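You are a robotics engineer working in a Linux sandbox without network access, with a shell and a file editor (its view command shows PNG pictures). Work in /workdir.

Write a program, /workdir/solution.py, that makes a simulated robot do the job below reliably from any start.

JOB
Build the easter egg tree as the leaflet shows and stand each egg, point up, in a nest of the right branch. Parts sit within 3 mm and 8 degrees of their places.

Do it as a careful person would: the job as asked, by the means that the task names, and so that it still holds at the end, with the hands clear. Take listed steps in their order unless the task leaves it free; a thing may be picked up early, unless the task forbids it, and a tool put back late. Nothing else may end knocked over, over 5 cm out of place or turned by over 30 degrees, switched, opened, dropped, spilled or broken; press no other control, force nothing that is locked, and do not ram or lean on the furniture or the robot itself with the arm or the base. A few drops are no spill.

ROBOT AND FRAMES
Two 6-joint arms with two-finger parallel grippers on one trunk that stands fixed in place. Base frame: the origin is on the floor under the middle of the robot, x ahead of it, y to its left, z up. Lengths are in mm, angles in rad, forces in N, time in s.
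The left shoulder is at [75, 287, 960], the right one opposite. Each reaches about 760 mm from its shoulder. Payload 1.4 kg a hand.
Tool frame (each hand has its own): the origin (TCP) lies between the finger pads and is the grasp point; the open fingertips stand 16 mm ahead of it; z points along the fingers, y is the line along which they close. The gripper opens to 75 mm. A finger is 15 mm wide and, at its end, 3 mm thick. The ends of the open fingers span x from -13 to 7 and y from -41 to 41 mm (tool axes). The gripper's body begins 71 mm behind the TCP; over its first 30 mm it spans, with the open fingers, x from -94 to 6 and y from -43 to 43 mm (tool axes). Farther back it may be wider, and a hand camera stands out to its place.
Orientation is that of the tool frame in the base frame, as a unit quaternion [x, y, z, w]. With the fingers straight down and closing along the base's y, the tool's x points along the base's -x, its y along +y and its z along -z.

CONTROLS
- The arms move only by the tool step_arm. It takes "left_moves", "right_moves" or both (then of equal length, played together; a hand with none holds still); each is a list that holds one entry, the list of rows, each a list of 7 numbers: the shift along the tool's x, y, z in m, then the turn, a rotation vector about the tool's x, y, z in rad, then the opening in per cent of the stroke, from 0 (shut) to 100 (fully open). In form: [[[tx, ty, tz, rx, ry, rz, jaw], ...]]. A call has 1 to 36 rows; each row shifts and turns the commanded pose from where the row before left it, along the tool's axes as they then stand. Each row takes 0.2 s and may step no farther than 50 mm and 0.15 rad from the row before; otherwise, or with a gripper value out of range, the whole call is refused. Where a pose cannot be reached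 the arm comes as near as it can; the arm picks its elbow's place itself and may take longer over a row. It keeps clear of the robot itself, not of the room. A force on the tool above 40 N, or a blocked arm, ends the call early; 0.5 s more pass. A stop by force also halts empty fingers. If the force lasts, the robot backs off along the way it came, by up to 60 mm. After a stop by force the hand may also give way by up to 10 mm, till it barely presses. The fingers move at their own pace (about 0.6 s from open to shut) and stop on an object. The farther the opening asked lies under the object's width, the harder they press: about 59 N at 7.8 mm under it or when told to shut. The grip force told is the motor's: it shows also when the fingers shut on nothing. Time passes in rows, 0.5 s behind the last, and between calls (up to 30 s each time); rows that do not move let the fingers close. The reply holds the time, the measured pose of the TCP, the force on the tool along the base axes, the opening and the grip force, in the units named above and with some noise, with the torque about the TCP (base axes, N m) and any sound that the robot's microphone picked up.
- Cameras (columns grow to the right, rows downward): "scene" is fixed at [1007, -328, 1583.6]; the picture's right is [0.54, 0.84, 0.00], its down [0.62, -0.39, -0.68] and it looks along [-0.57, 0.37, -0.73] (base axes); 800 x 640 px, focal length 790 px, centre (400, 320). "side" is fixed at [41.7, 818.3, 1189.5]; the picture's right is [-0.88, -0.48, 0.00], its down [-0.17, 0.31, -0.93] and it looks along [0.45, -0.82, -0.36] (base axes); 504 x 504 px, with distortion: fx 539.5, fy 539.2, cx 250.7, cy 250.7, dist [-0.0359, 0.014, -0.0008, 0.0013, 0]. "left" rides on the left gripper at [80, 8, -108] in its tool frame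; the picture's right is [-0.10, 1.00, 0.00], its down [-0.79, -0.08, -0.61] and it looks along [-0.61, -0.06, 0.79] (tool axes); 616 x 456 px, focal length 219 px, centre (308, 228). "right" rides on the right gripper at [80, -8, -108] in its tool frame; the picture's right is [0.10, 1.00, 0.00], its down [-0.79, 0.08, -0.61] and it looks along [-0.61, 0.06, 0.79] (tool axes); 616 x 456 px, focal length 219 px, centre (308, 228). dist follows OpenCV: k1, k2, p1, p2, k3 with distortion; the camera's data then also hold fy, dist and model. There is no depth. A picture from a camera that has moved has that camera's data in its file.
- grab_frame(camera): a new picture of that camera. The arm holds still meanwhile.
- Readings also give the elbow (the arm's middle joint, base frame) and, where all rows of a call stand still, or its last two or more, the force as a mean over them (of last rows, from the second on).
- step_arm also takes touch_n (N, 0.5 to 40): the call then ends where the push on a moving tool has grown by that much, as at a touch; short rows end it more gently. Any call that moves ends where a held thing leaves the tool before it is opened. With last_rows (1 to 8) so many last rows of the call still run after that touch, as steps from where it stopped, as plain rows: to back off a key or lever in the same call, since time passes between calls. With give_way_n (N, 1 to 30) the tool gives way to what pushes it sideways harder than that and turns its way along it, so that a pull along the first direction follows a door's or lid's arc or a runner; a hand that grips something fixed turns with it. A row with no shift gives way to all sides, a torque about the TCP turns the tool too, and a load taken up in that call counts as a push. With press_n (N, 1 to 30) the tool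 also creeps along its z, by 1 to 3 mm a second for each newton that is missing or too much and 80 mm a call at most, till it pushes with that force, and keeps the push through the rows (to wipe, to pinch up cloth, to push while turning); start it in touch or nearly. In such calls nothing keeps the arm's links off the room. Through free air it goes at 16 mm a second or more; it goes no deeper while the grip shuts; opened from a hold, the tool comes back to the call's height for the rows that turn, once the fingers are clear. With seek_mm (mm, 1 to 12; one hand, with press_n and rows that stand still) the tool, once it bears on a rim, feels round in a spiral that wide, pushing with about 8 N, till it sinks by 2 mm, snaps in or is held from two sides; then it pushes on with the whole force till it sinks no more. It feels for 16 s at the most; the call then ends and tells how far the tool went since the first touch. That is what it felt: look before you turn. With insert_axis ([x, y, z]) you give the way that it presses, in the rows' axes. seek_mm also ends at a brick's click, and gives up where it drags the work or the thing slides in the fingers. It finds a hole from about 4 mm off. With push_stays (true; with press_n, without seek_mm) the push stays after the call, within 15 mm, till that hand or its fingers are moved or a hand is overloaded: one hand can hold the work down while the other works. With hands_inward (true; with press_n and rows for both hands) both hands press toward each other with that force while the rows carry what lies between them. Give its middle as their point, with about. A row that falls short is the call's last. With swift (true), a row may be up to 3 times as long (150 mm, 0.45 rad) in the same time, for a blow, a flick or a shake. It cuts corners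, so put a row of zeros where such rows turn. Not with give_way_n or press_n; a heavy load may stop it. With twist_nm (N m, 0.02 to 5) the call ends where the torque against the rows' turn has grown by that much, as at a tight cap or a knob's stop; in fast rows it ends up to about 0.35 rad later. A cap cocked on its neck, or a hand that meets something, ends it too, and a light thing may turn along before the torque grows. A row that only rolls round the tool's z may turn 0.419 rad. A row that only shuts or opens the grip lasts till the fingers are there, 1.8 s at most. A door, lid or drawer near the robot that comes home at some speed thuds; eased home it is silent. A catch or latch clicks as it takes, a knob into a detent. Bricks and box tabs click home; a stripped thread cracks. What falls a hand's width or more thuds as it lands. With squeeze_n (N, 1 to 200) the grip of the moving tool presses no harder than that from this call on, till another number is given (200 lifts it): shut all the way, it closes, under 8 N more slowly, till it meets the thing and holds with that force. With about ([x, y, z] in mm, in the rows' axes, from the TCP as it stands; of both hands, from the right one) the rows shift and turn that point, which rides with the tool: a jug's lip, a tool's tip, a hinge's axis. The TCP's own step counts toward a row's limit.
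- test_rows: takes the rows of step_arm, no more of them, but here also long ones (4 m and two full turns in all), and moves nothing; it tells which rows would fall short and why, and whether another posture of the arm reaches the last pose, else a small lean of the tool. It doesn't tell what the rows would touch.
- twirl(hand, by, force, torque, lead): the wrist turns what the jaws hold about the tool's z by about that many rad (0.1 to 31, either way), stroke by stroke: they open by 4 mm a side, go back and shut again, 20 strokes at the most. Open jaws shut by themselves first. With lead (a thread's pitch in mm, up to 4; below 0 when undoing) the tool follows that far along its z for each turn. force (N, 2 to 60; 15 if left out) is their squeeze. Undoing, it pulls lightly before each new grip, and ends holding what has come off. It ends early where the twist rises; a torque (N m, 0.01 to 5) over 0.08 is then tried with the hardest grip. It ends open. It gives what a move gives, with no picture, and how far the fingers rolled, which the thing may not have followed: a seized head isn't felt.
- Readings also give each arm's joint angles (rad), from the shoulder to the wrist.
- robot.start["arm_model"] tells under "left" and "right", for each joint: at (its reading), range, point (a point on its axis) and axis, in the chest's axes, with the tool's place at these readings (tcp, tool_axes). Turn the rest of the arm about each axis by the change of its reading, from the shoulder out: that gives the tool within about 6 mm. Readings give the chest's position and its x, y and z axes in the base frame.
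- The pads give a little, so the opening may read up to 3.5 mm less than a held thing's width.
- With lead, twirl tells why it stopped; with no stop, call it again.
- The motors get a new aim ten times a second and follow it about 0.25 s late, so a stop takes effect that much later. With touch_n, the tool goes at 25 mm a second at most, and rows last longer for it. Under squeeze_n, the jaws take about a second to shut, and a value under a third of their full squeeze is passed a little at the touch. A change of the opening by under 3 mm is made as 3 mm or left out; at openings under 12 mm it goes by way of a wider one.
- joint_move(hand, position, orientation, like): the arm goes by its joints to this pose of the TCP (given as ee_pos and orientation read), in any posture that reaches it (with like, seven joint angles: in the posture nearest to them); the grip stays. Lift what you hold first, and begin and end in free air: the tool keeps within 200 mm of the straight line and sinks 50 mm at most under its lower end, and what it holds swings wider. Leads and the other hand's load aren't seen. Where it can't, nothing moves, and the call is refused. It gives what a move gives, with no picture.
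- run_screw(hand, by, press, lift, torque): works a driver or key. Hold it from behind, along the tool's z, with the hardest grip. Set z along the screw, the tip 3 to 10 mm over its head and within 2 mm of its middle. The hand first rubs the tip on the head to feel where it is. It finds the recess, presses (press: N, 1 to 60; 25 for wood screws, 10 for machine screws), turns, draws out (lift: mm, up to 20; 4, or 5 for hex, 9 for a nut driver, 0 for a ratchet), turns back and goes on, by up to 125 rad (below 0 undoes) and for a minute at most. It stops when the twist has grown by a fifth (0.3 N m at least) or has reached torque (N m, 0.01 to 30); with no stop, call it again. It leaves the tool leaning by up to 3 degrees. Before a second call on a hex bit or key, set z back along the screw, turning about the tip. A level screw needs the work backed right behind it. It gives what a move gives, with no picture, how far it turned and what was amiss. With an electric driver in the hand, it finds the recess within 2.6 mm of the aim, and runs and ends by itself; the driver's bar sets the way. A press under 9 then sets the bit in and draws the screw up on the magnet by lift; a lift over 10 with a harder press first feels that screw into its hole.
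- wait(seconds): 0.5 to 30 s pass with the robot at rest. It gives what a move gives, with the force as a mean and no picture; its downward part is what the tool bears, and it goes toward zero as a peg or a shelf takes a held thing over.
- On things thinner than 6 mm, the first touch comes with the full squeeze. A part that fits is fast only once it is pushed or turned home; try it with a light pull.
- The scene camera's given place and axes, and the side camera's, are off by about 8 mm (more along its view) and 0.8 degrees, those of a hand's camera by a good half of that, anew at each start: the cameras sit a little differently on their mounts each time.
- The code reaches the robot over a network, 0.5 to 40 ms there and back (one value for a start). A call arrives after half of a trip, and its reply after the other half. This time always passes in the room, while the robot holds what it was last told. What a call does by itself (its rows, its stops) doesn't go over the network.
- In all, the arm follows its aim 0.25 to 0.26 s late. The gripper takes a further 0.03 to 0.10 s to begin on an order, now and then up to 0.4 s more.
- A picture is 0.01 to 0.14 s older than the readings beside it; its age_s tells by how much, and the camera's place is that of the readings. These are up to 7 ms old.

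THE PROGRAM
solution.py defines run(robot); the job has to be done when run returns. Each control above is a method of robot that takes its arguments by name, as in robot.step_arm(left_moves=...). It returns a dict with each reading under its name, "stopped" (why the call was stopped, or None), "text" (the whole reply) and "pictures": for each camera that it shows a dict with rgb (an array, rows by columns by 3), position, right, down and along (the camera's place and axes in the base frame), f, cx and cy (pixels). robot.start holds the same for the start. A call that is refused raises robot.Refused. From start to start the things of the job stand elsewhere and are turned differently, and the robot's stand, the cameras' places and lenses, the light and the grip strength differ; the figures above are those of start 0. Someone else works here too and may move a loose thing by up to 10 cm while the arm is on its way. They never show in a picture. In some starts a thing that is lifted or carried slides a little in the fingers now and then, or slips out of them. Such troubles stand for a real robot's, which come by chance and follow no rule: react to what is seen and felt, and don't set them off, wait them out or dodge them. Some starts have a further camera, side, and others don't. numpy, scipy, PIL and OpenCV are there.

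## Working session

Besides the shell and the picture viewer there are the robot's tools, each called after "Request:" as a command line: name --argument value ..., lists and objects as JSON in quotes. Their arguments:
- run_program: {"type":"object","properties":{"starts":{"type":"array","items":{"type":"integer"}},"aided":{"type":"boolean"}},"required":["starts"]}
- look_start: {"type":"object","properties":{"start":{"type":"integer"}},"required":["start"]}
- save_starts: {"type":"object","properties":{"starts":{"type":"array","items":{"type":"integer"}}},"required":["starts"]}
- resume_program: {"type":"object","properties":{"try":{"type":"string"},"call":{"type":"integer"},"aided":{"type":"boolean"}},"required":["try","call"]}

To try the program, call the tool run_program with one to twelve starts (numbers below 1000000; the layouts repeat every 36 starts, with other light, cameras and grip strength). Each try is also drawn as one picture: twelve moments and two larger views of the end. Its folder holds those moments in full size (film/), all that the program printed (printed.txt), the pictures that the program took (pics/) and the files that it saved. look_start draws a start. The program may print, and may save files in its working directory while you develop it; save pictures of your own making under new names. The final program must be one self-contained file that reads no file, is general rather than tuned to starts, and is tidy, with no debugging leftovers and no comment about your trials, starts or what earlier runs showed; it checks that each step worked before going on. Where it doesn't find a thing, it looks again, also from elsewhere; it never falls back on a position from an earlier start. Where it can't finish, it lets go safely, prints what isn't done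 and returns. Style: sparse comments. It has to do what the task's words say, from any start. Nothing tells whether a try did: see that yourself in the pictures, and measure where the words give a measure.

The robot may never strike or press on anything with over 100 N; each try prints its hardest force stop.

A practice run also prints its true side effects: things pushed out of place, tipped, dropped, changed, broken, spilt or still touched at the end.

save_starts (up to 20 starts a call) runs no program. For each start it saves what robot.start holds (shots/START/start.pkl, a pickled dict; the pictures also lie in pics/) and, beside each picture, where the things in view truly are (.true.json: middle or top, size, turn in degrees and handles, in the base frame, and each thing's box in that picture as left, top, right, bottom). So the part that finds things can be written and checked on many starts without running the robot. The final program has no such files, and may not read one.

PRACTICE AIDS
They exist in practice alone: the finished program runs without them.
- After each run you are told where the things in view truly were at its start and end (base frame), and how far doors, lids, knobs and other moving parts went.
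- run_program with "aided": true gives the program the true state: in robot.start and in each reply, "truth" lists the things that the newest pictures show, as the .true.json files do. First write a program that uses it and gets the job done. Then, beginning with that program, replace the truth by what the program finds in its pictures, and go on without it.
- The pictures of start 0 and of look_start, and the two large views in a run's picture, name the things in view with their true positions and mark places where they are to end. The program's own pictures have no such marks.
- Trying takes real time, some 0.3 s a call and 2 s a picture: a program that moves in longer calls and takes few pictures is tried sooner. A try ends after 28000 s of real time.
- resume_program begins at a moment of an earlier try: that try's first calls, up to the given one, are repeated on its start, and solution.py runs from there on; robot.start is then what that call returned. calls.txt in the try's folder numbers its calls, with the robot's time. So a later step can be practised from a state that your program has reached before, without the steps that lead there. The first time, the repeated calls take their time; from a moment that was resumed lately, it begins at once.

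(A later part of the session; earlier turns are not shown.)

Request:
run_program --starts '[36,37,38,40,43,45,49,50,51,53,63,66]' --aided true

```text
start 36: the program ran to its end; ended at 1332 s after 719 calls; force stops 0; side effects: none; picture: runs/011_start36/film.png
truly, at the start (base frame, mm): trunk piece middle [317.0, -25.0, 783.0], turned 142.0 degrees; long branch middle [520.0, 285.0, 760.0], turned -90.0 degrees; red easter egg middle [520.0, -115.0, 779.0], turned -90.0 degrees; red easter egg middle [440.0, -115.0, 779.0], turned -90.0 degrees; trunk piece middle [340.0, -127.0, 783.0], turned -90.0 degrees; middle branch middle [440.0, 285.0, 760.0], turned -90.0 degrees; blue easter egg middle [520.0, -190.0, 779.0], turned -90.0 degrees; blue easter egg middle [440.0, -190.0, 779.0], turned -90.0 degrees; trunk piece middle [340.0, -189.0, 783.0], turned -90.0 degrees; short branch middle [360.0, 285.0, 760.0], turned -90.0 degrees; yellow easter egg middle [520.0, -265.0, 779.0], turned -90.0 degrees; yellow easter egg middle [440.0, -265.0, 779.0], turned -90.0 degrees; wooden bird middle [340.0, -260.0, 782.0], turned -90.0 degrees; egg tree foot middle [440.0, 60.0, 773.0], turned -90.0 degrees; pale work board middle [420.0, 60.0, 750.0], turned -90.0 degrees
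truly, at the end (base frame, mm): trunk piece middle [433.0, 74.0, 809.0], turned 179.0 degrees; long branch middle [433.0, 74.0, 820.0], turned 90.0 degrees; red easter egg middle [437.0, -32.0, 841.0], turned -53.0 degrees; red easter egg middle [431.0, 191.0, 843.0], turned -150.0 degrees; trunk piece middle [623.0, 119.0, 783.0], turned 23.0 degrees; middle branch middle [620.0, 121.0, 772.0], turned -68.0 degrees; blue easter egg middle [366.0, 156.0, 772.0], turned 83.0 degrees; blue easter egg middle [697.0, 404.0, 760.0], turned 15.0 degrees; trunk piece middle [596.0, 160.0, 764.0], turned 33.0 degrees; short branch middle [588.0, 173.0, 770.0], turned 33.0 degrees; yellow easter egg middle [468.0, 217.0, 772.0], turned -117.0 degrees; yellow easter egg middle [678.0, 258.0, 760.0], turned -12.0 degrees; wooden bird middle [559.0, 222.0, 763.0], turned -1.0 degrees; egg tree foot middle [433.0, 74.0, 773.0], turned -94.0 degrees; pale work board middle [413.0, 74.0, 750.0], turned -91.0 degrees; egg tree leaflet middle [774.0, 13.0, 873.0], turned -86.0 degrees
truly, parts that move: shoe brush drawer slides from 0 (shut) to 192 (open) mm: 0 at the start, 0 to 0 on the way, 0 at the end
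the yellow egg is not where it was
  return _methods._mean(a, axis=axis, dtype=dtype,
  ret = ret.dtype.type(ret / rcount)
the yellow egg is not where it was
no hold takes the yellow egg to its place
the yellow egg is not where it was
no hold takes the yellow egg to its place
the yellow egg is not where it was
the yellow egg is not where it was
no hold takes the yellow egg to its place
CRASH ^^^^^^^^^^^^^^^^^^^^^^
  File "solution.py", line 841, in send
    reply = self.robot.step_arm(**{self.name + '_moves': [rows[i:i + 36]]}, **options)
  File "solution.py", line 1741, in g
    if _T[0] > _CAP: raise TimeoutError('cap')
                     ^^^^^^^^^^^^^^^^^^^^^^^^^
TimeoutError: cap

start 37: the program ran to its end; ended at 443 s after 277 calls; force stops 1, the hardest at 40 N; side effects: none; picture: runs/011_start37/film.png
truly, at the start (base frame, mm): trunk piece middle [372.0, -49.0, 783.0], turned 93.0 degrees; long branch middle [570.0, 235.0, 760.0], turned -90.0 degrees; red easter egg middle [570.0, -165.0, 779.0], turned -90.0 degrees; red easter egg middle [490.0, -165.0, 779.0], turned -90.0 degrees; trunk piece middle [324.0, -83.0, 783.0], turned -68.0 degrees; middle branch middle [490.0, 235.0, 760.0], turned -90.0 degrees; blue easter egg middle [570.0, -240.0, 779.0], turned -90.0 degrees; blue easter egg middle [490.0, -240.0, 779.0], turned -90.0 degrees; trunk piece middle [390.0, -239.0, 783.0], turned -90.0 degrees; short branch middle [350.0, 228.0, 760.0], turned -69.0 degrees; yellow easter egg middle [570.0, -315.0, 779.0], turned -90.0 degrees; yellow easter egg middle [490.0, -315.0, 779.0], turned -90.0 degrees; wooden bird middle [390.0, -310.0, 782.0], turned -90.0 degrees; pale work board middle [470.0, 10.0, 750.0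], turned -90.0 degrees; egg tree foot middle [490.0, 10.0, 773.0], turned -90.0 degrees
truly, at the end (base frame, mm): trunk piece middle [490.0, 10.0, 809.0], turned 90.0 degrees; long branch middle [646.0, 227.0, 757.0], turned -113.0 degrees; red easter egg middle [570.0, -165.0, 779.0], turned -90.0 degrees; red easter egg middle [490.0, -165.0, 779.0], turned -90.0 degrees; trunk piece middle [324.0, -83.0, 783.0], turned -68.0 degrees; middle branch middle [399.0, 245.0, 760.0], turned -102.0 degrees; blue easter egg middle [570.0, -240.0, 779.0], turned -90.0 degrees; blue easter egg middle [490.0, -240.0, 779.0], turned -90.0 degrees; trunk piece middle [390.0, -239.0, 783.0], turned -90.0 degrees; short branch middle [336.0, 234.0, 760.0], turned -86.0 degrees; yellow easter egg middle [570.0, -315.0, 779.0], turned -90.0 degrees; yellow easter egg middle [490.0, -315.0, 779.0], turned -90.0 degrees; wooden bird middle [390.0, -310.0, 782.0], turned -90.0 degrees
the long branch does not go on to the peg
the left arm stopped: stopped in row 4 (left hand): the force on the tool passed its limit at 40 N (the readings are from after the stop); the commanded pose is now the measured one
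the long branch is not where it was
the long branch is not where it was
the long branch is not where it was
the left arm cannot reach
the long branch is not where it was
the left arm cannot reach
the long branch is not where it was
no hold takes the long branch to its place
Not done: the long branch is not in its place. Not on the tree: long branch, middle branch, short branch, red egg, red egg, blue egg, blue egg, yellow egg, yellow egg, trunk piece, trunk piece, bird

start 38: the program ran to its end; ended at 1306 s after 1015 calls; force stops 2, the hardest at 40 N; side effects: tree middle is still touched; picture: runs/011_start38/film.png
truly, at the start (base frame, mm): trunk piece middle [291.0, 6.0, 783.0], turned 87.0 degrees; long branch middle [520.0, 285.0, 760.0], turned -90.0 degrees; red easter egg middle [520.0, -115.0, 779.0], turned -90.0 degrees; red easter egg middle [440.0, -115.0, 779.0], turned -90.0 degrees; trunk piece middle [340.0, -127.0, 783.0], turned -90.0 degrees; middle branch middle [440.0, 285.0, 760.0], turned -90.0 degrees; blue easter egg middle [520.0, -190.0, 779.0], turned -90.0 degrees; blue easter egg middle [440.0, -190.0, 779.0], turned -90.0 degrees; trunk piece middle [340.0, -189.0, 783.0], turned -90.0 degrees; short branch middle [320.0, 274.0, 760.0], turned 29.0 degrees; yellow easter egg middle [520.0, -265.0, 779.0], turned -90.0 degrees; yellow easter egg middle [440.0, -265.0, 779.0], turned -90.0 degrees; wooden bird middle [370.0, -376.0, 752.0], turned 85.0 degrees; egg tree foot middle [440.0, 60.0, 773.0], turned -90.0 degrees; pale work board middle [420.0, 60.0, 750.0], turned -90.0 degrees
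truly, at the end (base frame, mm): trunk piece middle [441.0, 59.0, 809.0], turned 90.0 degrees; long branch middle [441.0, 59.0, 820.0], turned 90.0 degrees; red easter egg middle [520.0, -115.0, 779.0], turned -90.0 degrees; red easter egg middle [440.0, -115.0, 779.0], turned -90.0 degrees; trunk piece middle [441.0, 58.0, 855.0], turned -90.0 degrees; middle branch middle [453.0, 64.0, 896.0], turned 156.0 degrees; blue easter egg middle [520.0, -190.0, 779.0], turned -90.0 degrees; blue easter egg middle [440.0, -190.0, 779.0], turned -90.0 degrees; trunk piece middle [340.0, -189.0, 783.0], turned -90.0 degrees; short branch middle [320.0, 274.0, 760.0], turned 29.0 degrees; yellow easter egg middle [520.0, -265.0, 779.0], turned -90.0 degrees; yellow easter egg middle [440.0, -265.0, 779.0], turned -90.0 degrees; wooden bird middle [370.0, -376.0, 752.0], turned 85.0 degrees; egg tree foot middle [441.0, 58.0, 773.0], turned -90.0 degrees; pale work board middle [420.0, 60.0, 750.0], turned -90.0 degrees; egg tree leaflet middle [752.0, 181.0, 873.0], turned -102.0 degrees
the trunk piece does not go on to the peg
the trunk piece is not where it was
the trunk piece does not go on to the peg
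the middle branch does not go on to the peg
the left arm stopped: stopped in row 4 (left hand): the force on the tool passed its limit at 40 N (the readings are from after the stop); the commanded pose is now the measured one
the middle branch does not go on to the peg
the middle branch does not go on to the peg
the left arm stopped: stopped in row 3 (left hand): the force on the tool passed its limit at 40 N (the readings are from after the stop); the commanded pose is now the measured one
the middle branch does not go on to the peg
the middle branch does not go on to the peg
CRASH ^^^^^^^^^^^^^^^^^^^^^^
  File "solution.py", line 841, in send
    reply = self.robot.step_arm(**{self.name + '_moves': [rows[i:i + 36]]}, **options)
  File "solution.py", line 1741, in g
    if _T[0] > _CAP: raise TimeoutError('cap')
                     ^^^^^^^^^^^^^^^^^^^^^^^^^
TimeoutError: cap

start 40: the program ran to its end; ended at 250 s after 78 calls; force stops 0; side effects: none; picture: runs/011_start40/film.png
truly, at the start (base frame, mm): trunk piece middle [327.0, -74.0, 754.0], turned 73.0 degrees; long branch middle [620.0, 285.0, 760.0], turned -90.0 degrees; red easter egg middle [620.0, -115.0, 779.0], turned -90.0 degrees; red easter egg middle [540.0, -115.0, 779.0], turned -90.0 degrees; trunk piece middle [440.0, -127.0, 783.0], turned -90.0 degrees; middle branch middle [540.0, 285.0, 760.0], turned -90.0 degrees; blue easter egg middle [620.0, -190.0, 779.0], turned -90.0 degrees; blue easter egg middle [540.0, -190.0, 779.0], turned -90.0 degrees; trunk piece middle [498.0, -359.0, 753.0], turned 96.0 degrees; short branch middle [460.0, 285.0, 760.0], turned -90.0 degrees; yellow easter egg middle [620.0, -265.0, 779.0], turned -90.0 degrees; yellow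 easter egg middle [540.0, -265.0, 779.0], turned -90.0 degrees; wooden bird middle [440.0, -260.0, 782.0], turned -90.0 degrees; pale work board middle [520.0, 60.0, 750.0], turned -90.0 degrees; egg tree foot middle [540.0, 60.0, 773.0], turned -90.0 degrees
truly, at the end (base frame, mm): trunk piece middle [327.0, -74.0, 754.0], turned 73.0 degrees; long branch middle [620.0, 285.0, 760.0], turned -90.0 degrees; red easter egg middle [620.0, -115.0, 779.0], turned -90.0 degrees; red easter egg middle [540.0, -115.0, 779.0], turned -90.0 degrees; trunk piece middle [440.0, -127.0, 783.0], turned -90.0 degrees; middle branch middle [540.0, 285.0, 760.0], turned -90.0 degrees; blue easter egg middle [620.0, -190.0, 779.0], turned -90.0 degrees; blue easter egg middle [540.0, -190.0, 779.0], turned -90.0 degrees; trunk piece middle [498.0, -359.0, 753.0], turned 96.0 degrees; short branch middle [460.0, 285.0, 760.0], turned -90.0 degrees; yellow easter egg middle [620.0, -265.0, 779.0], turned -90.0 degrees; yellow easter egg middle [540.0, -265.0, 779.0], turned -90.0 degrees; wooden bird middle [440.0, -260.0, 782.0], turned -90.0 degrees
Not done: the right arm stopped: right hand out of reach, approached as far as the arm can. Not on the tree: foot, long branch, middle branch, short branch, red egg, red egg, blue egg, blue egg, yellow egg, yellow egg, trunk piece, trunk piece, trunk piece, bird

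start 43: the program ran to its end; ended at 1307 s after 815 calls; force stops 0; side effects: none; picture: runs/011_start43/film.png
truly, at the start (base frame, mm): trunk piece middle [390.0, -65.0, 783.0], turned -90.0 degrees; long branch middle [570.0, 285.0, 760.0], turned -90.0 degrees; red easter egg middle [570.0, -115.0, 779.0], turned -90.0 degrees; red easter egg middle [490.0, -115.0, 779.0], turned -90.0 degrees; trunk piece middle [390.0, -127.0, 783.0], turned -90.0 degrees; middle branch middle [490.0, 285.0, 760.0], turned -90.0 degrees; blue easter egg middle [570.0, -190.0, 779.0], turned -90.0 degrees; blue easter egg middle [490.0, -190.0, 779.0], turned -90.0 degrees; trunk piece middle [390.0, -189.0, 783.0], turned -90.0 degrees; short branch middle [410.0, 285.0, 760.0], turned -90.0 degrees; yellow easter egg middle [570.0, -265.0, 779.0], turned -90.0 degrees; yellow easter egg middle [490.0, -265.0, 779.0], turned -90.0 degrees; wooden bird middle [462.0, -365.0, 752.0], turned -93.0 degrees; pale work board middle [470.0, 60.0, 750.0], turned -90.0 degrees; egg tree foot middle [490.0, 60.0, 773.0], turned -90.0 degrees
truly, at the end (base frame, mm): trunk piece middle [490.0, 60.0, 809.0], turned -90.0 degrees; long branch middle [490.0, 60.0, 820.0], turned 90.0 degrees; red easter egg middle [497.0, -51.0, 842.0], turned -39.0 degrees; red easter egg middle [487.0, 170.0, 845.0], turned 167.0 degrees; trunk piece middle [489.0, 60.0, 855.0], turned -90.0 degrees; middle branch middle [489.0, 60.0, 866.0], turned 0.0 degrees; blue easter egg middle [406.0, 59.0, 891.0], turned -107.0 degrees; blue easter egg middle [573.0, 60.0, 891.0], turned -164.0 degrees; trunk piece middle [489.0, 60.0, 901.0], turned -89.0 degrees; short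 branch middle [489.0, 60.0, 912.0], turned -89.0 degrees; yellow easter egg middle [487.0, -2.0, 936.0], turned -43.0 degrees; yellow easter egg middle [486.0, 118.0, 937.0], turned -60.0 degrees; wooden bird middle [489.0, 60.0, 945.0], turned -89.0 degrees; egg tree foot middle [490.0, 60.0, 773.0], turned -90.0 degrees; pale work board middle [470.0, 60.0, 750.0], turned -90.0 degrees; egg tree leaflet middle [809.0, 109.0, 873.0], turned -96.0 degrees
truly, parts that move: shoe brush drawer slides from 0 (shut) to 192 (open) mm: 0 at the start, 0 to 0 on the way, 0 at the end
the right arm stopped: stopped in row 6 (right hand): the held thing left the tool; the commanded pose is now the measured one
the right arm stopped: stopped in row 1 (right hand): the held thing left the tool; the commanded pose is now the measured one
  return _methods._mean(a, axis=axis, dtype=dtype,
  ret = ret.dtype.type(ret / rcount)
the yellow egg is not to be found
the yellow egg is not to be found
the yellow egg is not to be found
the yellow egg is not to be found
the yellow egg is not to be found
the yellow egg is not to be found
CRASH ^^^^^^^^^^^^^^^^^^^^^^
  File "solution.py", line 841, in send
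    reply = self.robot.step_arm(**{self.name + '_moves': [rows[i:i + 36]]}, **options)
  File "solution.py", line 1741, in g
    if _T[0] > _CAP: raise TimeoutError('cap')
                     ^^^^^^^^^^^^^^^^^^^^^^^^^
TimeoutError: cap

start 45: the program ran to its end; ended at 831 s after 554 calls; force stops 0; side effects: none; picture: runs/011_start45/film.png
truly, at the start (base frame, mm): trunk piece middle [339.0, 28.0, 783.0], turned -44.0 degrees; long branch middle [570.0, 335.0, 760.0], turned -90.0 degrees; red easter egg middle [570.0, -65.0, 779.0], turned -90.0 degrees; red easter egg middle [490.0, -65.0, 779.0], turned -90.0 degrees; trunk piece middle [390.0, -77.0, 783.0], turned -90.0 degrees; middle branch middle [490.0, 335.0, 760.0], turned -90.0 degrees; blue easter egg middle [570.0, -140.0, 779.0], turned -90.0 degrees; blue easter egg middle [490.0, -140.0, 779.0], turned -90.0 degrees; trunk piece middle [310.0, -318.0, 754.0], turned -170.0 degrees; short branch middle [410.0, 335.0, 760.0], turned -90.0 degrees; yellow easter egg middle [570.0, -215.0, 779.0], turned -90.0 degrees; yellow easter egg middle [490.0, -215.0, 779.0], turned -90.0 degrees; wooden bird middle [390.0, -210.0, 782.0], turned -90.0 degrees; egg tree foot middle [490.0, 110.0, 773.0], turned -90.0 degrees; pale work board middle [470.0, 110.0, 750.0], turned -90.0 degrees
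truly, at the end (base frame, mm): trunk piece middle [490.0, 110.0, 809.0], turned 0.0 degrees; long branch middle [490.0, 110.0, 820.0], turned 90.0 degrees; red easter egg middle [489.0, 0.0, 845.0], turned -58.0 degrees; red easter egg middle [489.0, 220.0, 845.0], turned -164.0 degrees; trunk piece middle [490.0, 110.0, 855.0], turned -91.0 degrees; middle branch middle [489.0, 110.0, 866.0], turned 180.0 degrees; blue easter egg middle [407.0, 110.0, 891.0], turned -97.0 degrees; blue easter egg middle [574.0, 108.0, 891.0], turned -81.0 degrees; trunk piece middle [489.0, 109.0, 901.0], turned -91.0 degrees; short branch middle [489.0, 109.0, 912.0], turned 88.0 degrees; yellow easter egg middle [485.0, 53.0, 937.0], turned -61.0 degrees; yellow easter egg middle [491.0, 166.0, 937.0], turned -63.0 degrees; wooden bird middle [489.0, 109.0, 945.0], turned -91.0 degrees
the left arm cannot reach

start 49: the program ran to its end; ended at 862 s after 512 calls; force stops 0; side effects: none; picture: runs/011_start49/film.png
truly, at the start (base frame, mm): trunk piece middle [285.0, -38.0, 783.0], turned -52.0 degrees; long branch middle [520.0, 235.0, 760.0], turned -90.0 degrees; red easter egg middle [520.0, -165.0, 779.0], turned -90.0 degrees; red easter egg middle [440.0, -165.0, 779.0], turned -90.0 degrees; trunk piece middle [359.0, -421.0, 753.0], turned -173.0 degrees; middle branch middle [440.0, 235.0, 760.0], turned -90.0 degrees; blue easter egg middle [520.0, -240.0, 779.0], turned -90.0 degrees; blue easter egg middle [440.0, -240.0, 779.0], turned -90.0 degrees; trunk piece middle [467.0, -410.0, 754.0], turned -180.0 degrees; short branch middle [360.0, 235.0, 760.0], turned -90.0 degrees; yellow easter egg middle [520.0, -315.0,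 779.0], turned -90.0 degrees; yellow easter egg middle [440.0, -315.0, 779.0], turned -90.0 degrees; wooden bird middle [340.0, -310.0, 782.0], turned -90.0 degrees; egg tree foot middle [440.0, 10.0, 773.0], turned -90.0 degrees; pale work board middle [420.0, 10.0, 750.0], turned -90.0 degrees
truly, at the end (base frame, mm): trunk piece middle [440.0, 10.0, 809.0], turned -90.0 degrees; long branch middle [440.0, 9.0, 820.0], turned 90.0 degrees; red easter egg middle [440.0, -99.0, 845.0], turned -74.0 degrees; red easter egg middle [438.0, 118.0, 845.0], turned 147.0 degrees; trunk piece middle [439.0, 9.0, 901.0], turned 0.0 degrees; middle branch middle [439.0, 9.0, 866.0], turned 0.0 degrees; blue easter egg middle [354.0, 6.0, 891.0], turned -90.0 degrees; blue easter egg middle [522.0, 9.0, 891.0], turned 65.0 degrees; trunk piece middle [439.0, 9.0, 855.0], turned 90.0 degrees; short branch middle [439.0, 9.0, 912.0], turned -89.0 degrees; yellow easter egg middle [439.0, -49.0, 937.0], turned -21.0 degrees; yellow easter egg middle [437.0, 64.0, 937.0], turned -105.0 degrees; wooden bird middle [439.0, 9.0, 945.0], turned -89.0 degrees
the blue egg is not where it was
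the blue egg is not where it was
the blue egg is not where it was

start 50: the program ran to its end; ended at 125 s after 33 calls; force stops 0; side effects: none; picture: runs/011_start50/film.png
truly, at the start (base frame, mm): trunk piece middle [417.0, -101.0, 783.0], turned -25.0 degrees; long branch middle [620.0, 185.0, 760.0], turned -90.0 degrees; red easter egg middle [620.0, -215.0, 779.0], turned -90.0 degrees; red easter egg middle [540.0, -215.0, 779.0], turned -90.0 degrees; trunk piece middle [440.0, -227.0, 783.0], turned -90.0 degrees; middle branch middle [540.0, 185.0, 760.0], turned -90.0 degrees; blue easter egg middle [620.0, -290.0, 779.0], turned -90.0 degrees; blue easter egg middle [540.0, -290.0, 779.0], turned -90.0 degrees; trunk piece middle [583.0, -130.0, 783.0], turned 161.0 degrees; short branch middle [460.0, 185.0, 760.0], turned -90.0 degrees; yellow easter egg middle [620.0, -365.0, 779.0], turned -90.0 degrees; yellow easter egg middle [540.0, -365.0, 779.0], turned -90.0 degrees; wooden bird middle [440.0, -360.0, 782.0], turned -90.0 degrees; pale work board middle [520.0, -40.0, 750.0], turned -90.0 degrees; egg tree foot middle [540.0, -40.0, 773.0], turned -90.0 degrees
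truly, at the end (base frame, mm): trunk piece middle [417.0, -101.0, 783.0], turned -25.0 degrees; long branch middle [620.0, 185.0, 760.0], turned -90.0 degrees; red easter egg middle [620.0, -215.0, 779.0], turned -90.0 degrees; red easter egg middle [540.0, -215.0, 779.0], turned -90.0 degrees; trunk piece middle [440.0, -227.0, 783.0], turned -90.0 degrees; middle branch middle [540.0, 185.0, 760.0], turned -90.0 degrees; blue easter egg middle [620.0, -290.0, 779.0], turned -90.0 degrees; blue easter egg middle [540.0, -290.0, 779.0], turned -90.0 degrees; trunk piece middle [583.0, -130.0, 783.0], turned 161.0 degrees; short branch middle [460.0, 185.0, 760.0], turned -90.0 degrees; yellow easter egg middle [620.0, -365.0, 779.0], turned -90.0 degrees; yellow easter egg middle [540.0, -365.0, 779.0], turned -90.0 degrees; wooden bird middle [440.0, -360.0, 782.0], turned -90.0 degrees
truly, parts that move: brown mailer right front ear turns from 90 (shut) to 0 (open) degrees: -0 at the start, -0 to -0 on the way, -0 at the end
  return _methods._mean(a, axis=axis, dtype=dtype,
  ret = ret.dtype.type(ret / rcount)
Not done: the left arm stopped: stopped in row 10 (left hand): the arm was blocked (hand on the other arm); the commanded pose is now the measured one. Not on the tree: foot, long branch, middle branch, short branch, red egg, red egg, blue egg, blue egg, yellow egg, yellow egg, trunk piece, trunk piece, trunk piece, bird

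start 51: the program ran to its end; ended at 1024 s after 521 calls; force stops 0; side effects: none; picture: runs/011_start51/film.png
truly, at the start (base frame, mm): trunk piece middle [242.0, 76.0, 783.0], turned 77.0 degrees; long branch middle [470.0, 385.0, 760.0], turned -90.0 degrees; red easter egg middle [470.0, -15.0, 779.0], turned -90.0 degrees; red easter egg middle [390.0, -15.0, 779.0], turned -90.0 degrees; trunk piece middle [290.0, -27.0, 783.0], turned -90.0 degrees; middle branch middle [390.0, 385.0, 760.0], turned -90.0 degrees; blue easter egg middle [470.0, -90.0, 779.0], turned -90.0 degrees; blue easter egg middle [390.0, -90.0, 779.0], turned -90.0 degrees; trunk piece middle [290.0, -89.0, 783.0], turned -90.0 degrees; short branch middle [295.0, 389.0, 760.0], turned -102.0 degrees; yellow easter egg middle [470.0, -165.0, 779.0], turned -90.0 degrees; yellow easter egg middle [390.0, -165.0, 779.0], turned -90.0 degrees; wooden bird middle [290.0, -160.0, 782.0], turned -90.0 degrees; egg tree foot middle [390.0, 160.0, 773.0], turned -90.0 degrees; pale work board middle [370.0, 160.0, 750.0], turned -90.0 degrees; egg tree leaflet middle [728.0, 140.0, 873.0], turned -88.0 degrees
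truly, at the end (base frame, mm): trunk piece middle [390.0, 160.0, 809.0], turned 90.0 degrees; long branch middle [390.0, 160.0, 820.0], turned 91.0 degrees; red easter egg middle [391.0, 49.0, 845.0], turned 156.0 degrees; red easter egg middle [390.0, 269.0, 845.0], turned 23.0 degrees; trunk piece middle [390.0, 160.0, 855.0], turned 0.0 degrees; middle branch middle [389.0, 160.0, 866.0], turned -180.0 degrees; blue easter egg middle [304.0, 158.0, 891.0], turned -80.0 degrees; blue easter egg middle [473.0, 159.0, 891.0], turned -119.0 degrees; trunk piece middle [389.0, 162.0, 901.0], turned -90.0 degrees; short branch middle [390.0, 163.0, 914.0], turned 90.0 degrees; yellow easter egg middle [539.0, 120.0, 760.0], turned -31.0 degrees; yellow easter egg middle [389.0, 221.0, 931.0], turned -20.0 degrees; wooden bird middle [390.0, 166.0, 947.0], turned -90.0 degrees; egg tree foot middle [390.0, 160.0, 773.0], turned -90.0 degrees; pale work board middle [370.0, 160.0, 750.0], turned -90.0 degrees
the right arm stopped: stopped in row 5 (right hand): the held thing left the tool; the commanded pose is now the measured one
the yellow egg is not where it was
the yellow egg is not where it was
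no hold takes the yellow egg to its place
no hold takes the yellow egg to its place
no hold takes the yellow egg to its place
no hold takes the yellow egg to its place
no hold takes the yellow egg to its place
no hold takes the yellow egg to its place
no hold takes the yellow egg to its place
no hold takes the yellow egg to its place
no hold takes the yellow egg to its place
Not done: the yellow egg is not in its place. Not on the tree: yellow egg

start 53: the program ran to its end; ended at 177 s after 46 calls; force stops 0; side effects: none; picture: runs/011_start53/film.png
truly, at the start (base frame, mm): trunk piece middle [440.0, -65.0, 783.0], turned -90.0 degrees; long branch middle [620.0, 285.0, 760.0], turned -90.0 degrees; red easter egg middle [620.0, -115.0, 779.0], turned -90.0 degrees; red easter egg middle [540.0, -115.0, 779.0], turned -90.0 degrees; trunk piece middle [408.0, -2.0, 783.0], turned -65.0 degrees; middle branch middle [540.0, 285.0, 760.0], turned -90.0 degrees; blue easter egg middle [620.0, -190.0, 779.0], turned -90.0 degrees; blue easter egg middle [540.0, -190.0, 779.0], turned -90.0 degrees; trunk piece middle [440.0, -189.0, 783.0], turned -90.0 degrees; short branch middle [460.0, 285.0, 760.0], turned -90.0 degrees; yellow easter egg middle [620.0, -265.0, 779.0], turned -90.0 degrees; yellow easter egg middle [540.0, -265.0, 779.0], turned -90.0 degrees; wooden bird middle [440.0, -260.0, 782.0], turned -90.0 degrees; pale work board middle [520.0, 60.0, 750.0], turned -90.0 degrees; egg tree foot middle [540.0, 60.0, 773.0], turned -90.0 degrees
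truly, at the end (base frame, mm): trunk piece middle [440.0, -65.0, 783.0], turned -90.0 degrees; long branch middle [620.0, 285.0, 760.0], turned -90.0 degrees; red easter egg middle [620.0, -115.0, 779.0], turned -90.0 degrees; red easter egg middle [540.0, -115.0, 779.0], turned -90.0 degrees; trunk piece middle [408.0, -2.0, 783.0], turned -65.0 degrees; middle branch middle [540.0, 285.0, 760.0], turned -90.0 degrees; blue easter egg middle [620.0, -190.0, 779.0], turned -90.0 degrees; blue easter egg middle [540.0, -190.0, 779.0], turned -90.0 degrees; trunk piece middle [440.0, -189.0, 783.0], turned -90.0 degrees; short branch middle [460.0, 285.0, 760.0], turned -90.0 degrees; yellow easter egg middle [620.0, -265.0, 779.0], turned -90.0 degrees; yellow easter egg middle [540.0, -265.0, 779.0], turned -90.0 degrees; wooden bird middle [440.0, -260.0, 782.0], turned -90.0 degrees
  return _methods._mean(a, axis=axis, dtype=dtype,
  ret = ret.dtype.type(ret / rcount)
Not done: the left arm stopped: left hand out of reach, approached as far as the arm can. Not on the tree: foot, long branch, middle branch, short branch, red egg, red egg, blue egg, blue egg, yellow egg, yellow egg, trunk piece, trunk piece, trunk piece, bird

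start 63: the program ran to its end; ended at 902 s after 709 calls; force stops 0; side effects: none; picture: runs/011_start63/film.png
truly, at the start (base frame, mm): trunk piece middle [231.0, 108.0, 783.0], turned -71.0 degrees; long branch middle [470.0, 385.0, 760.0], turned -90.0 degrees; red easter egg middle [470.0, -15.0, 779.0], turned -90.0 degrees; red easter egg middle [390.0, -15.0, 779.0], turned -90.0 degrees; trunk piece middle [257.0, -258.0, 753.0], turned -82.0 degrees; middle branch middle [390.0, 385.0, 760.0], turned -90.0 degrees; blue easter egg middle [470.0, -90.0, 779.0], turned -90.0 degrees; blue easter egg middle [390.0, -90.0, 779.0], turned -90.0 degrees; trunk piece middle [331.0, -261.0, 753.0], turned -174.0 degrees; short branch middle [246.0, 374.0, 760.0], turned -147.0 degrees; yellow easter egg middle [470.0, -165.0, 779.0], turned -90.0 degrees; yellow easter egg middle [390.0, -165.0, 779.0], turned -90.0 degrees; wooden bird middle [290.0, -160.0, 782.0], turned -90.0 degrees; egg tree foot middle [390.0, 160.0, 773.0], turned -90.0 degrees; pale work board middle [370.0, 160.0, 750.0], turned -90.0 degrees; egg tree leaflet middle [670.0, 209.0, 873.0], turned -86.0 degrees
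truly, at the end (base frame, mm): trunk piece middle [392.0, 159.0, 809.0], turned 0.0 degrees; long branch middle [272.0, 164.0, 760.0], turned -90.0 degrees; red easter egg middle [470.0, -15.0, 779.0], turned -90.0 degrees; red easter egg middle [390.0, -15.0, 779.0], turned -90.0 degrees; trunk piece middle [257.0, -258.0, 753.0], turned -82.0 degrees; middle branch middle [390.0, 385.0, 760.0], turned -90.0 degrees; blue easter egg middle [470.0, -90.0, 779.0], turned -90.0 degrees; blue easter egg middle [390.0, -90.0, 779.0], turned -90.0 degrees; trunk piece middle [331.0, -261.0, 753.0], turned -174.0 degrees; short branch middle [246.0, 374.0, 760.0], turned -147.0 degrees; yellow easter egg middle [470.0, -165.0, 779.0], turned -90.0 degrees; yellow easter egg middle [390.0, -165.0, 779.0], turned -90.0 degrees; wooden bird middle [290.0, -160.0, 782.0], turned -90.0 degrees; egg tree foot middle [392.0, 159.0, 773.0], turned -90.0 degrees; pale work board middle [370.0, 160.0, 750.0], turned -90.0 degrees
the long branch does not go on to the peg
no hold on the long branch
the long branch does not go on to the peg
the long branch does not go on to the peg
the left arm cannot reach
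the long branch does not go on to the peg
the long branch does not go on to the peg
Not done: the long branch is not in its place. Not on the tree: long branch, middle branch, short branch, red egg, red egg, blue egg, blue egg, yellow egg, yellow egg, trunk piece, trunk piece, bird

start 66: the program ran to its end; ended at 815 s after 278 calls; force stops 0; side effects: none; picture: runs/011_start66/film.png
truly, at the start (base frame, mm): trunk piece middle [440.0, -65.0, 783.0], turned -90.0 degrees; long branch middle [620.0, 285.0, 760.0], turned -90.0 degrees; red easter egg middle [620.0, -115.0, 779.0], turned -90.0 degrees; red easter egg middle [540.0, -115.0, 779.0], turned -90.0 degrees; trunk piece middle [423.0, -351.0, 753.0], turned 90.0 degrees; middle branch middle [540.0, 285.0, 760.0], turned -90.0 degrees; blue easter egg middle [620.0, -190.0, 779.0], turned -90.0 degrees; blue easter egg middle [540.0, -190.0, 779.0], turned -90.0 degrees; trunk piece middle [440.0, -189.0, 783.0], turned -90.0 degrees; short branch middle [419.0, 284.0, 760.0], turned 154.0 degrees; yellow easter egg middle [620.0, -265.0, 779.0], turned -90.0 degrees; yellow easter egg middle [540.0, -265.0, 779.0], turned -90.0 degrees; wooden bird middle [385.0, -11.0, 782.0], turned -68.0 degrees; pale work board middle [520.0, 60.0, 750.0], turned -90.0 degrees; egg tree foot middle [540.0, 60.0, 773.0], turned -90.0 degrees
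truly, at the end (base frame, mm): trunk piece middle [440.0, -65.0, 783.0], turned -90.0 degrees; long branch middle [620.0, 285.0, 760.0], turned -90.0 degrees; red easter egg middle [620.0, -115.0, 779.0], turned -90.0 degrees; red easter egg middle [540.0, -115.0, 779.0], turned -90.0 degrees; trunk piece middle [423.0, -351.0, 753.0], turned 90.0 degrees; middle branch middle [540.0, 285.0, 760.0], turned -90.0 degrees; blue easter egg middle [620.0, -190.0, 779.0], turned -90.0 degrees; blue easter egg middle [540.0, -190.0, 779.0], turned -90.0 degrees; trunk piece middle [440.0, -189.0, 783.0], turned -90.0 degrees; short branch middle [419.0, 284.0, 760.0], turned 154.0 degrees; yellow easter egg middle [620.0, -265.0, 779.0], turned -90.0 degrees; yellow easter egg middle [540.0, -265.0, 779.0], turned -90.0 degrees; wooden bird middle [385.0, -11.0, 782.0], turned -68.0 degrees
truly, parts that move: work kitchen light switch turns from 0 (shut) to 14 (open) degrees: 14 at the start, 14 to 14 on the way, 14 at the end; shoe brush drawer slides from 0 (shut) to 192 (open) mm: 0 at the start, 0 to 0 on the way, 0 at the end
the trunk piece is not to be found
the right arm stopped: right hand out of reach, approached as far as the arm can
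no hold takes the trunk piece to its place
the right arm stopped: right hand out of reach, approached as far as the arm can
the right arm stopped: right hand out of reach, approached as far as the arm can
the right arm stopped: right hand out of reach, approached as far as the arm can
the right arm stopped: right hand out of reach, approached as far as the arm can
the right arm stopped: right hand out of reach, approached as far as the arm can
the right arm stopped: right hand out of reach, approached as far as the arm can
the right arm stopped: right hand out of reach, approached as far as the arm can
the right arm stopped: right hand out of reach, approached as far as the arm can
the right arm stopped: right hand out of reach, approached as far as the arm can
Not done: the trunk piece is not in its place. Not on the tree: long branch, middle branch, short branch, red egg, red egg, blue egg, blue egg, yellow egg, yellow egg, trunk piece, trunk piece, trunk piece, bird
```

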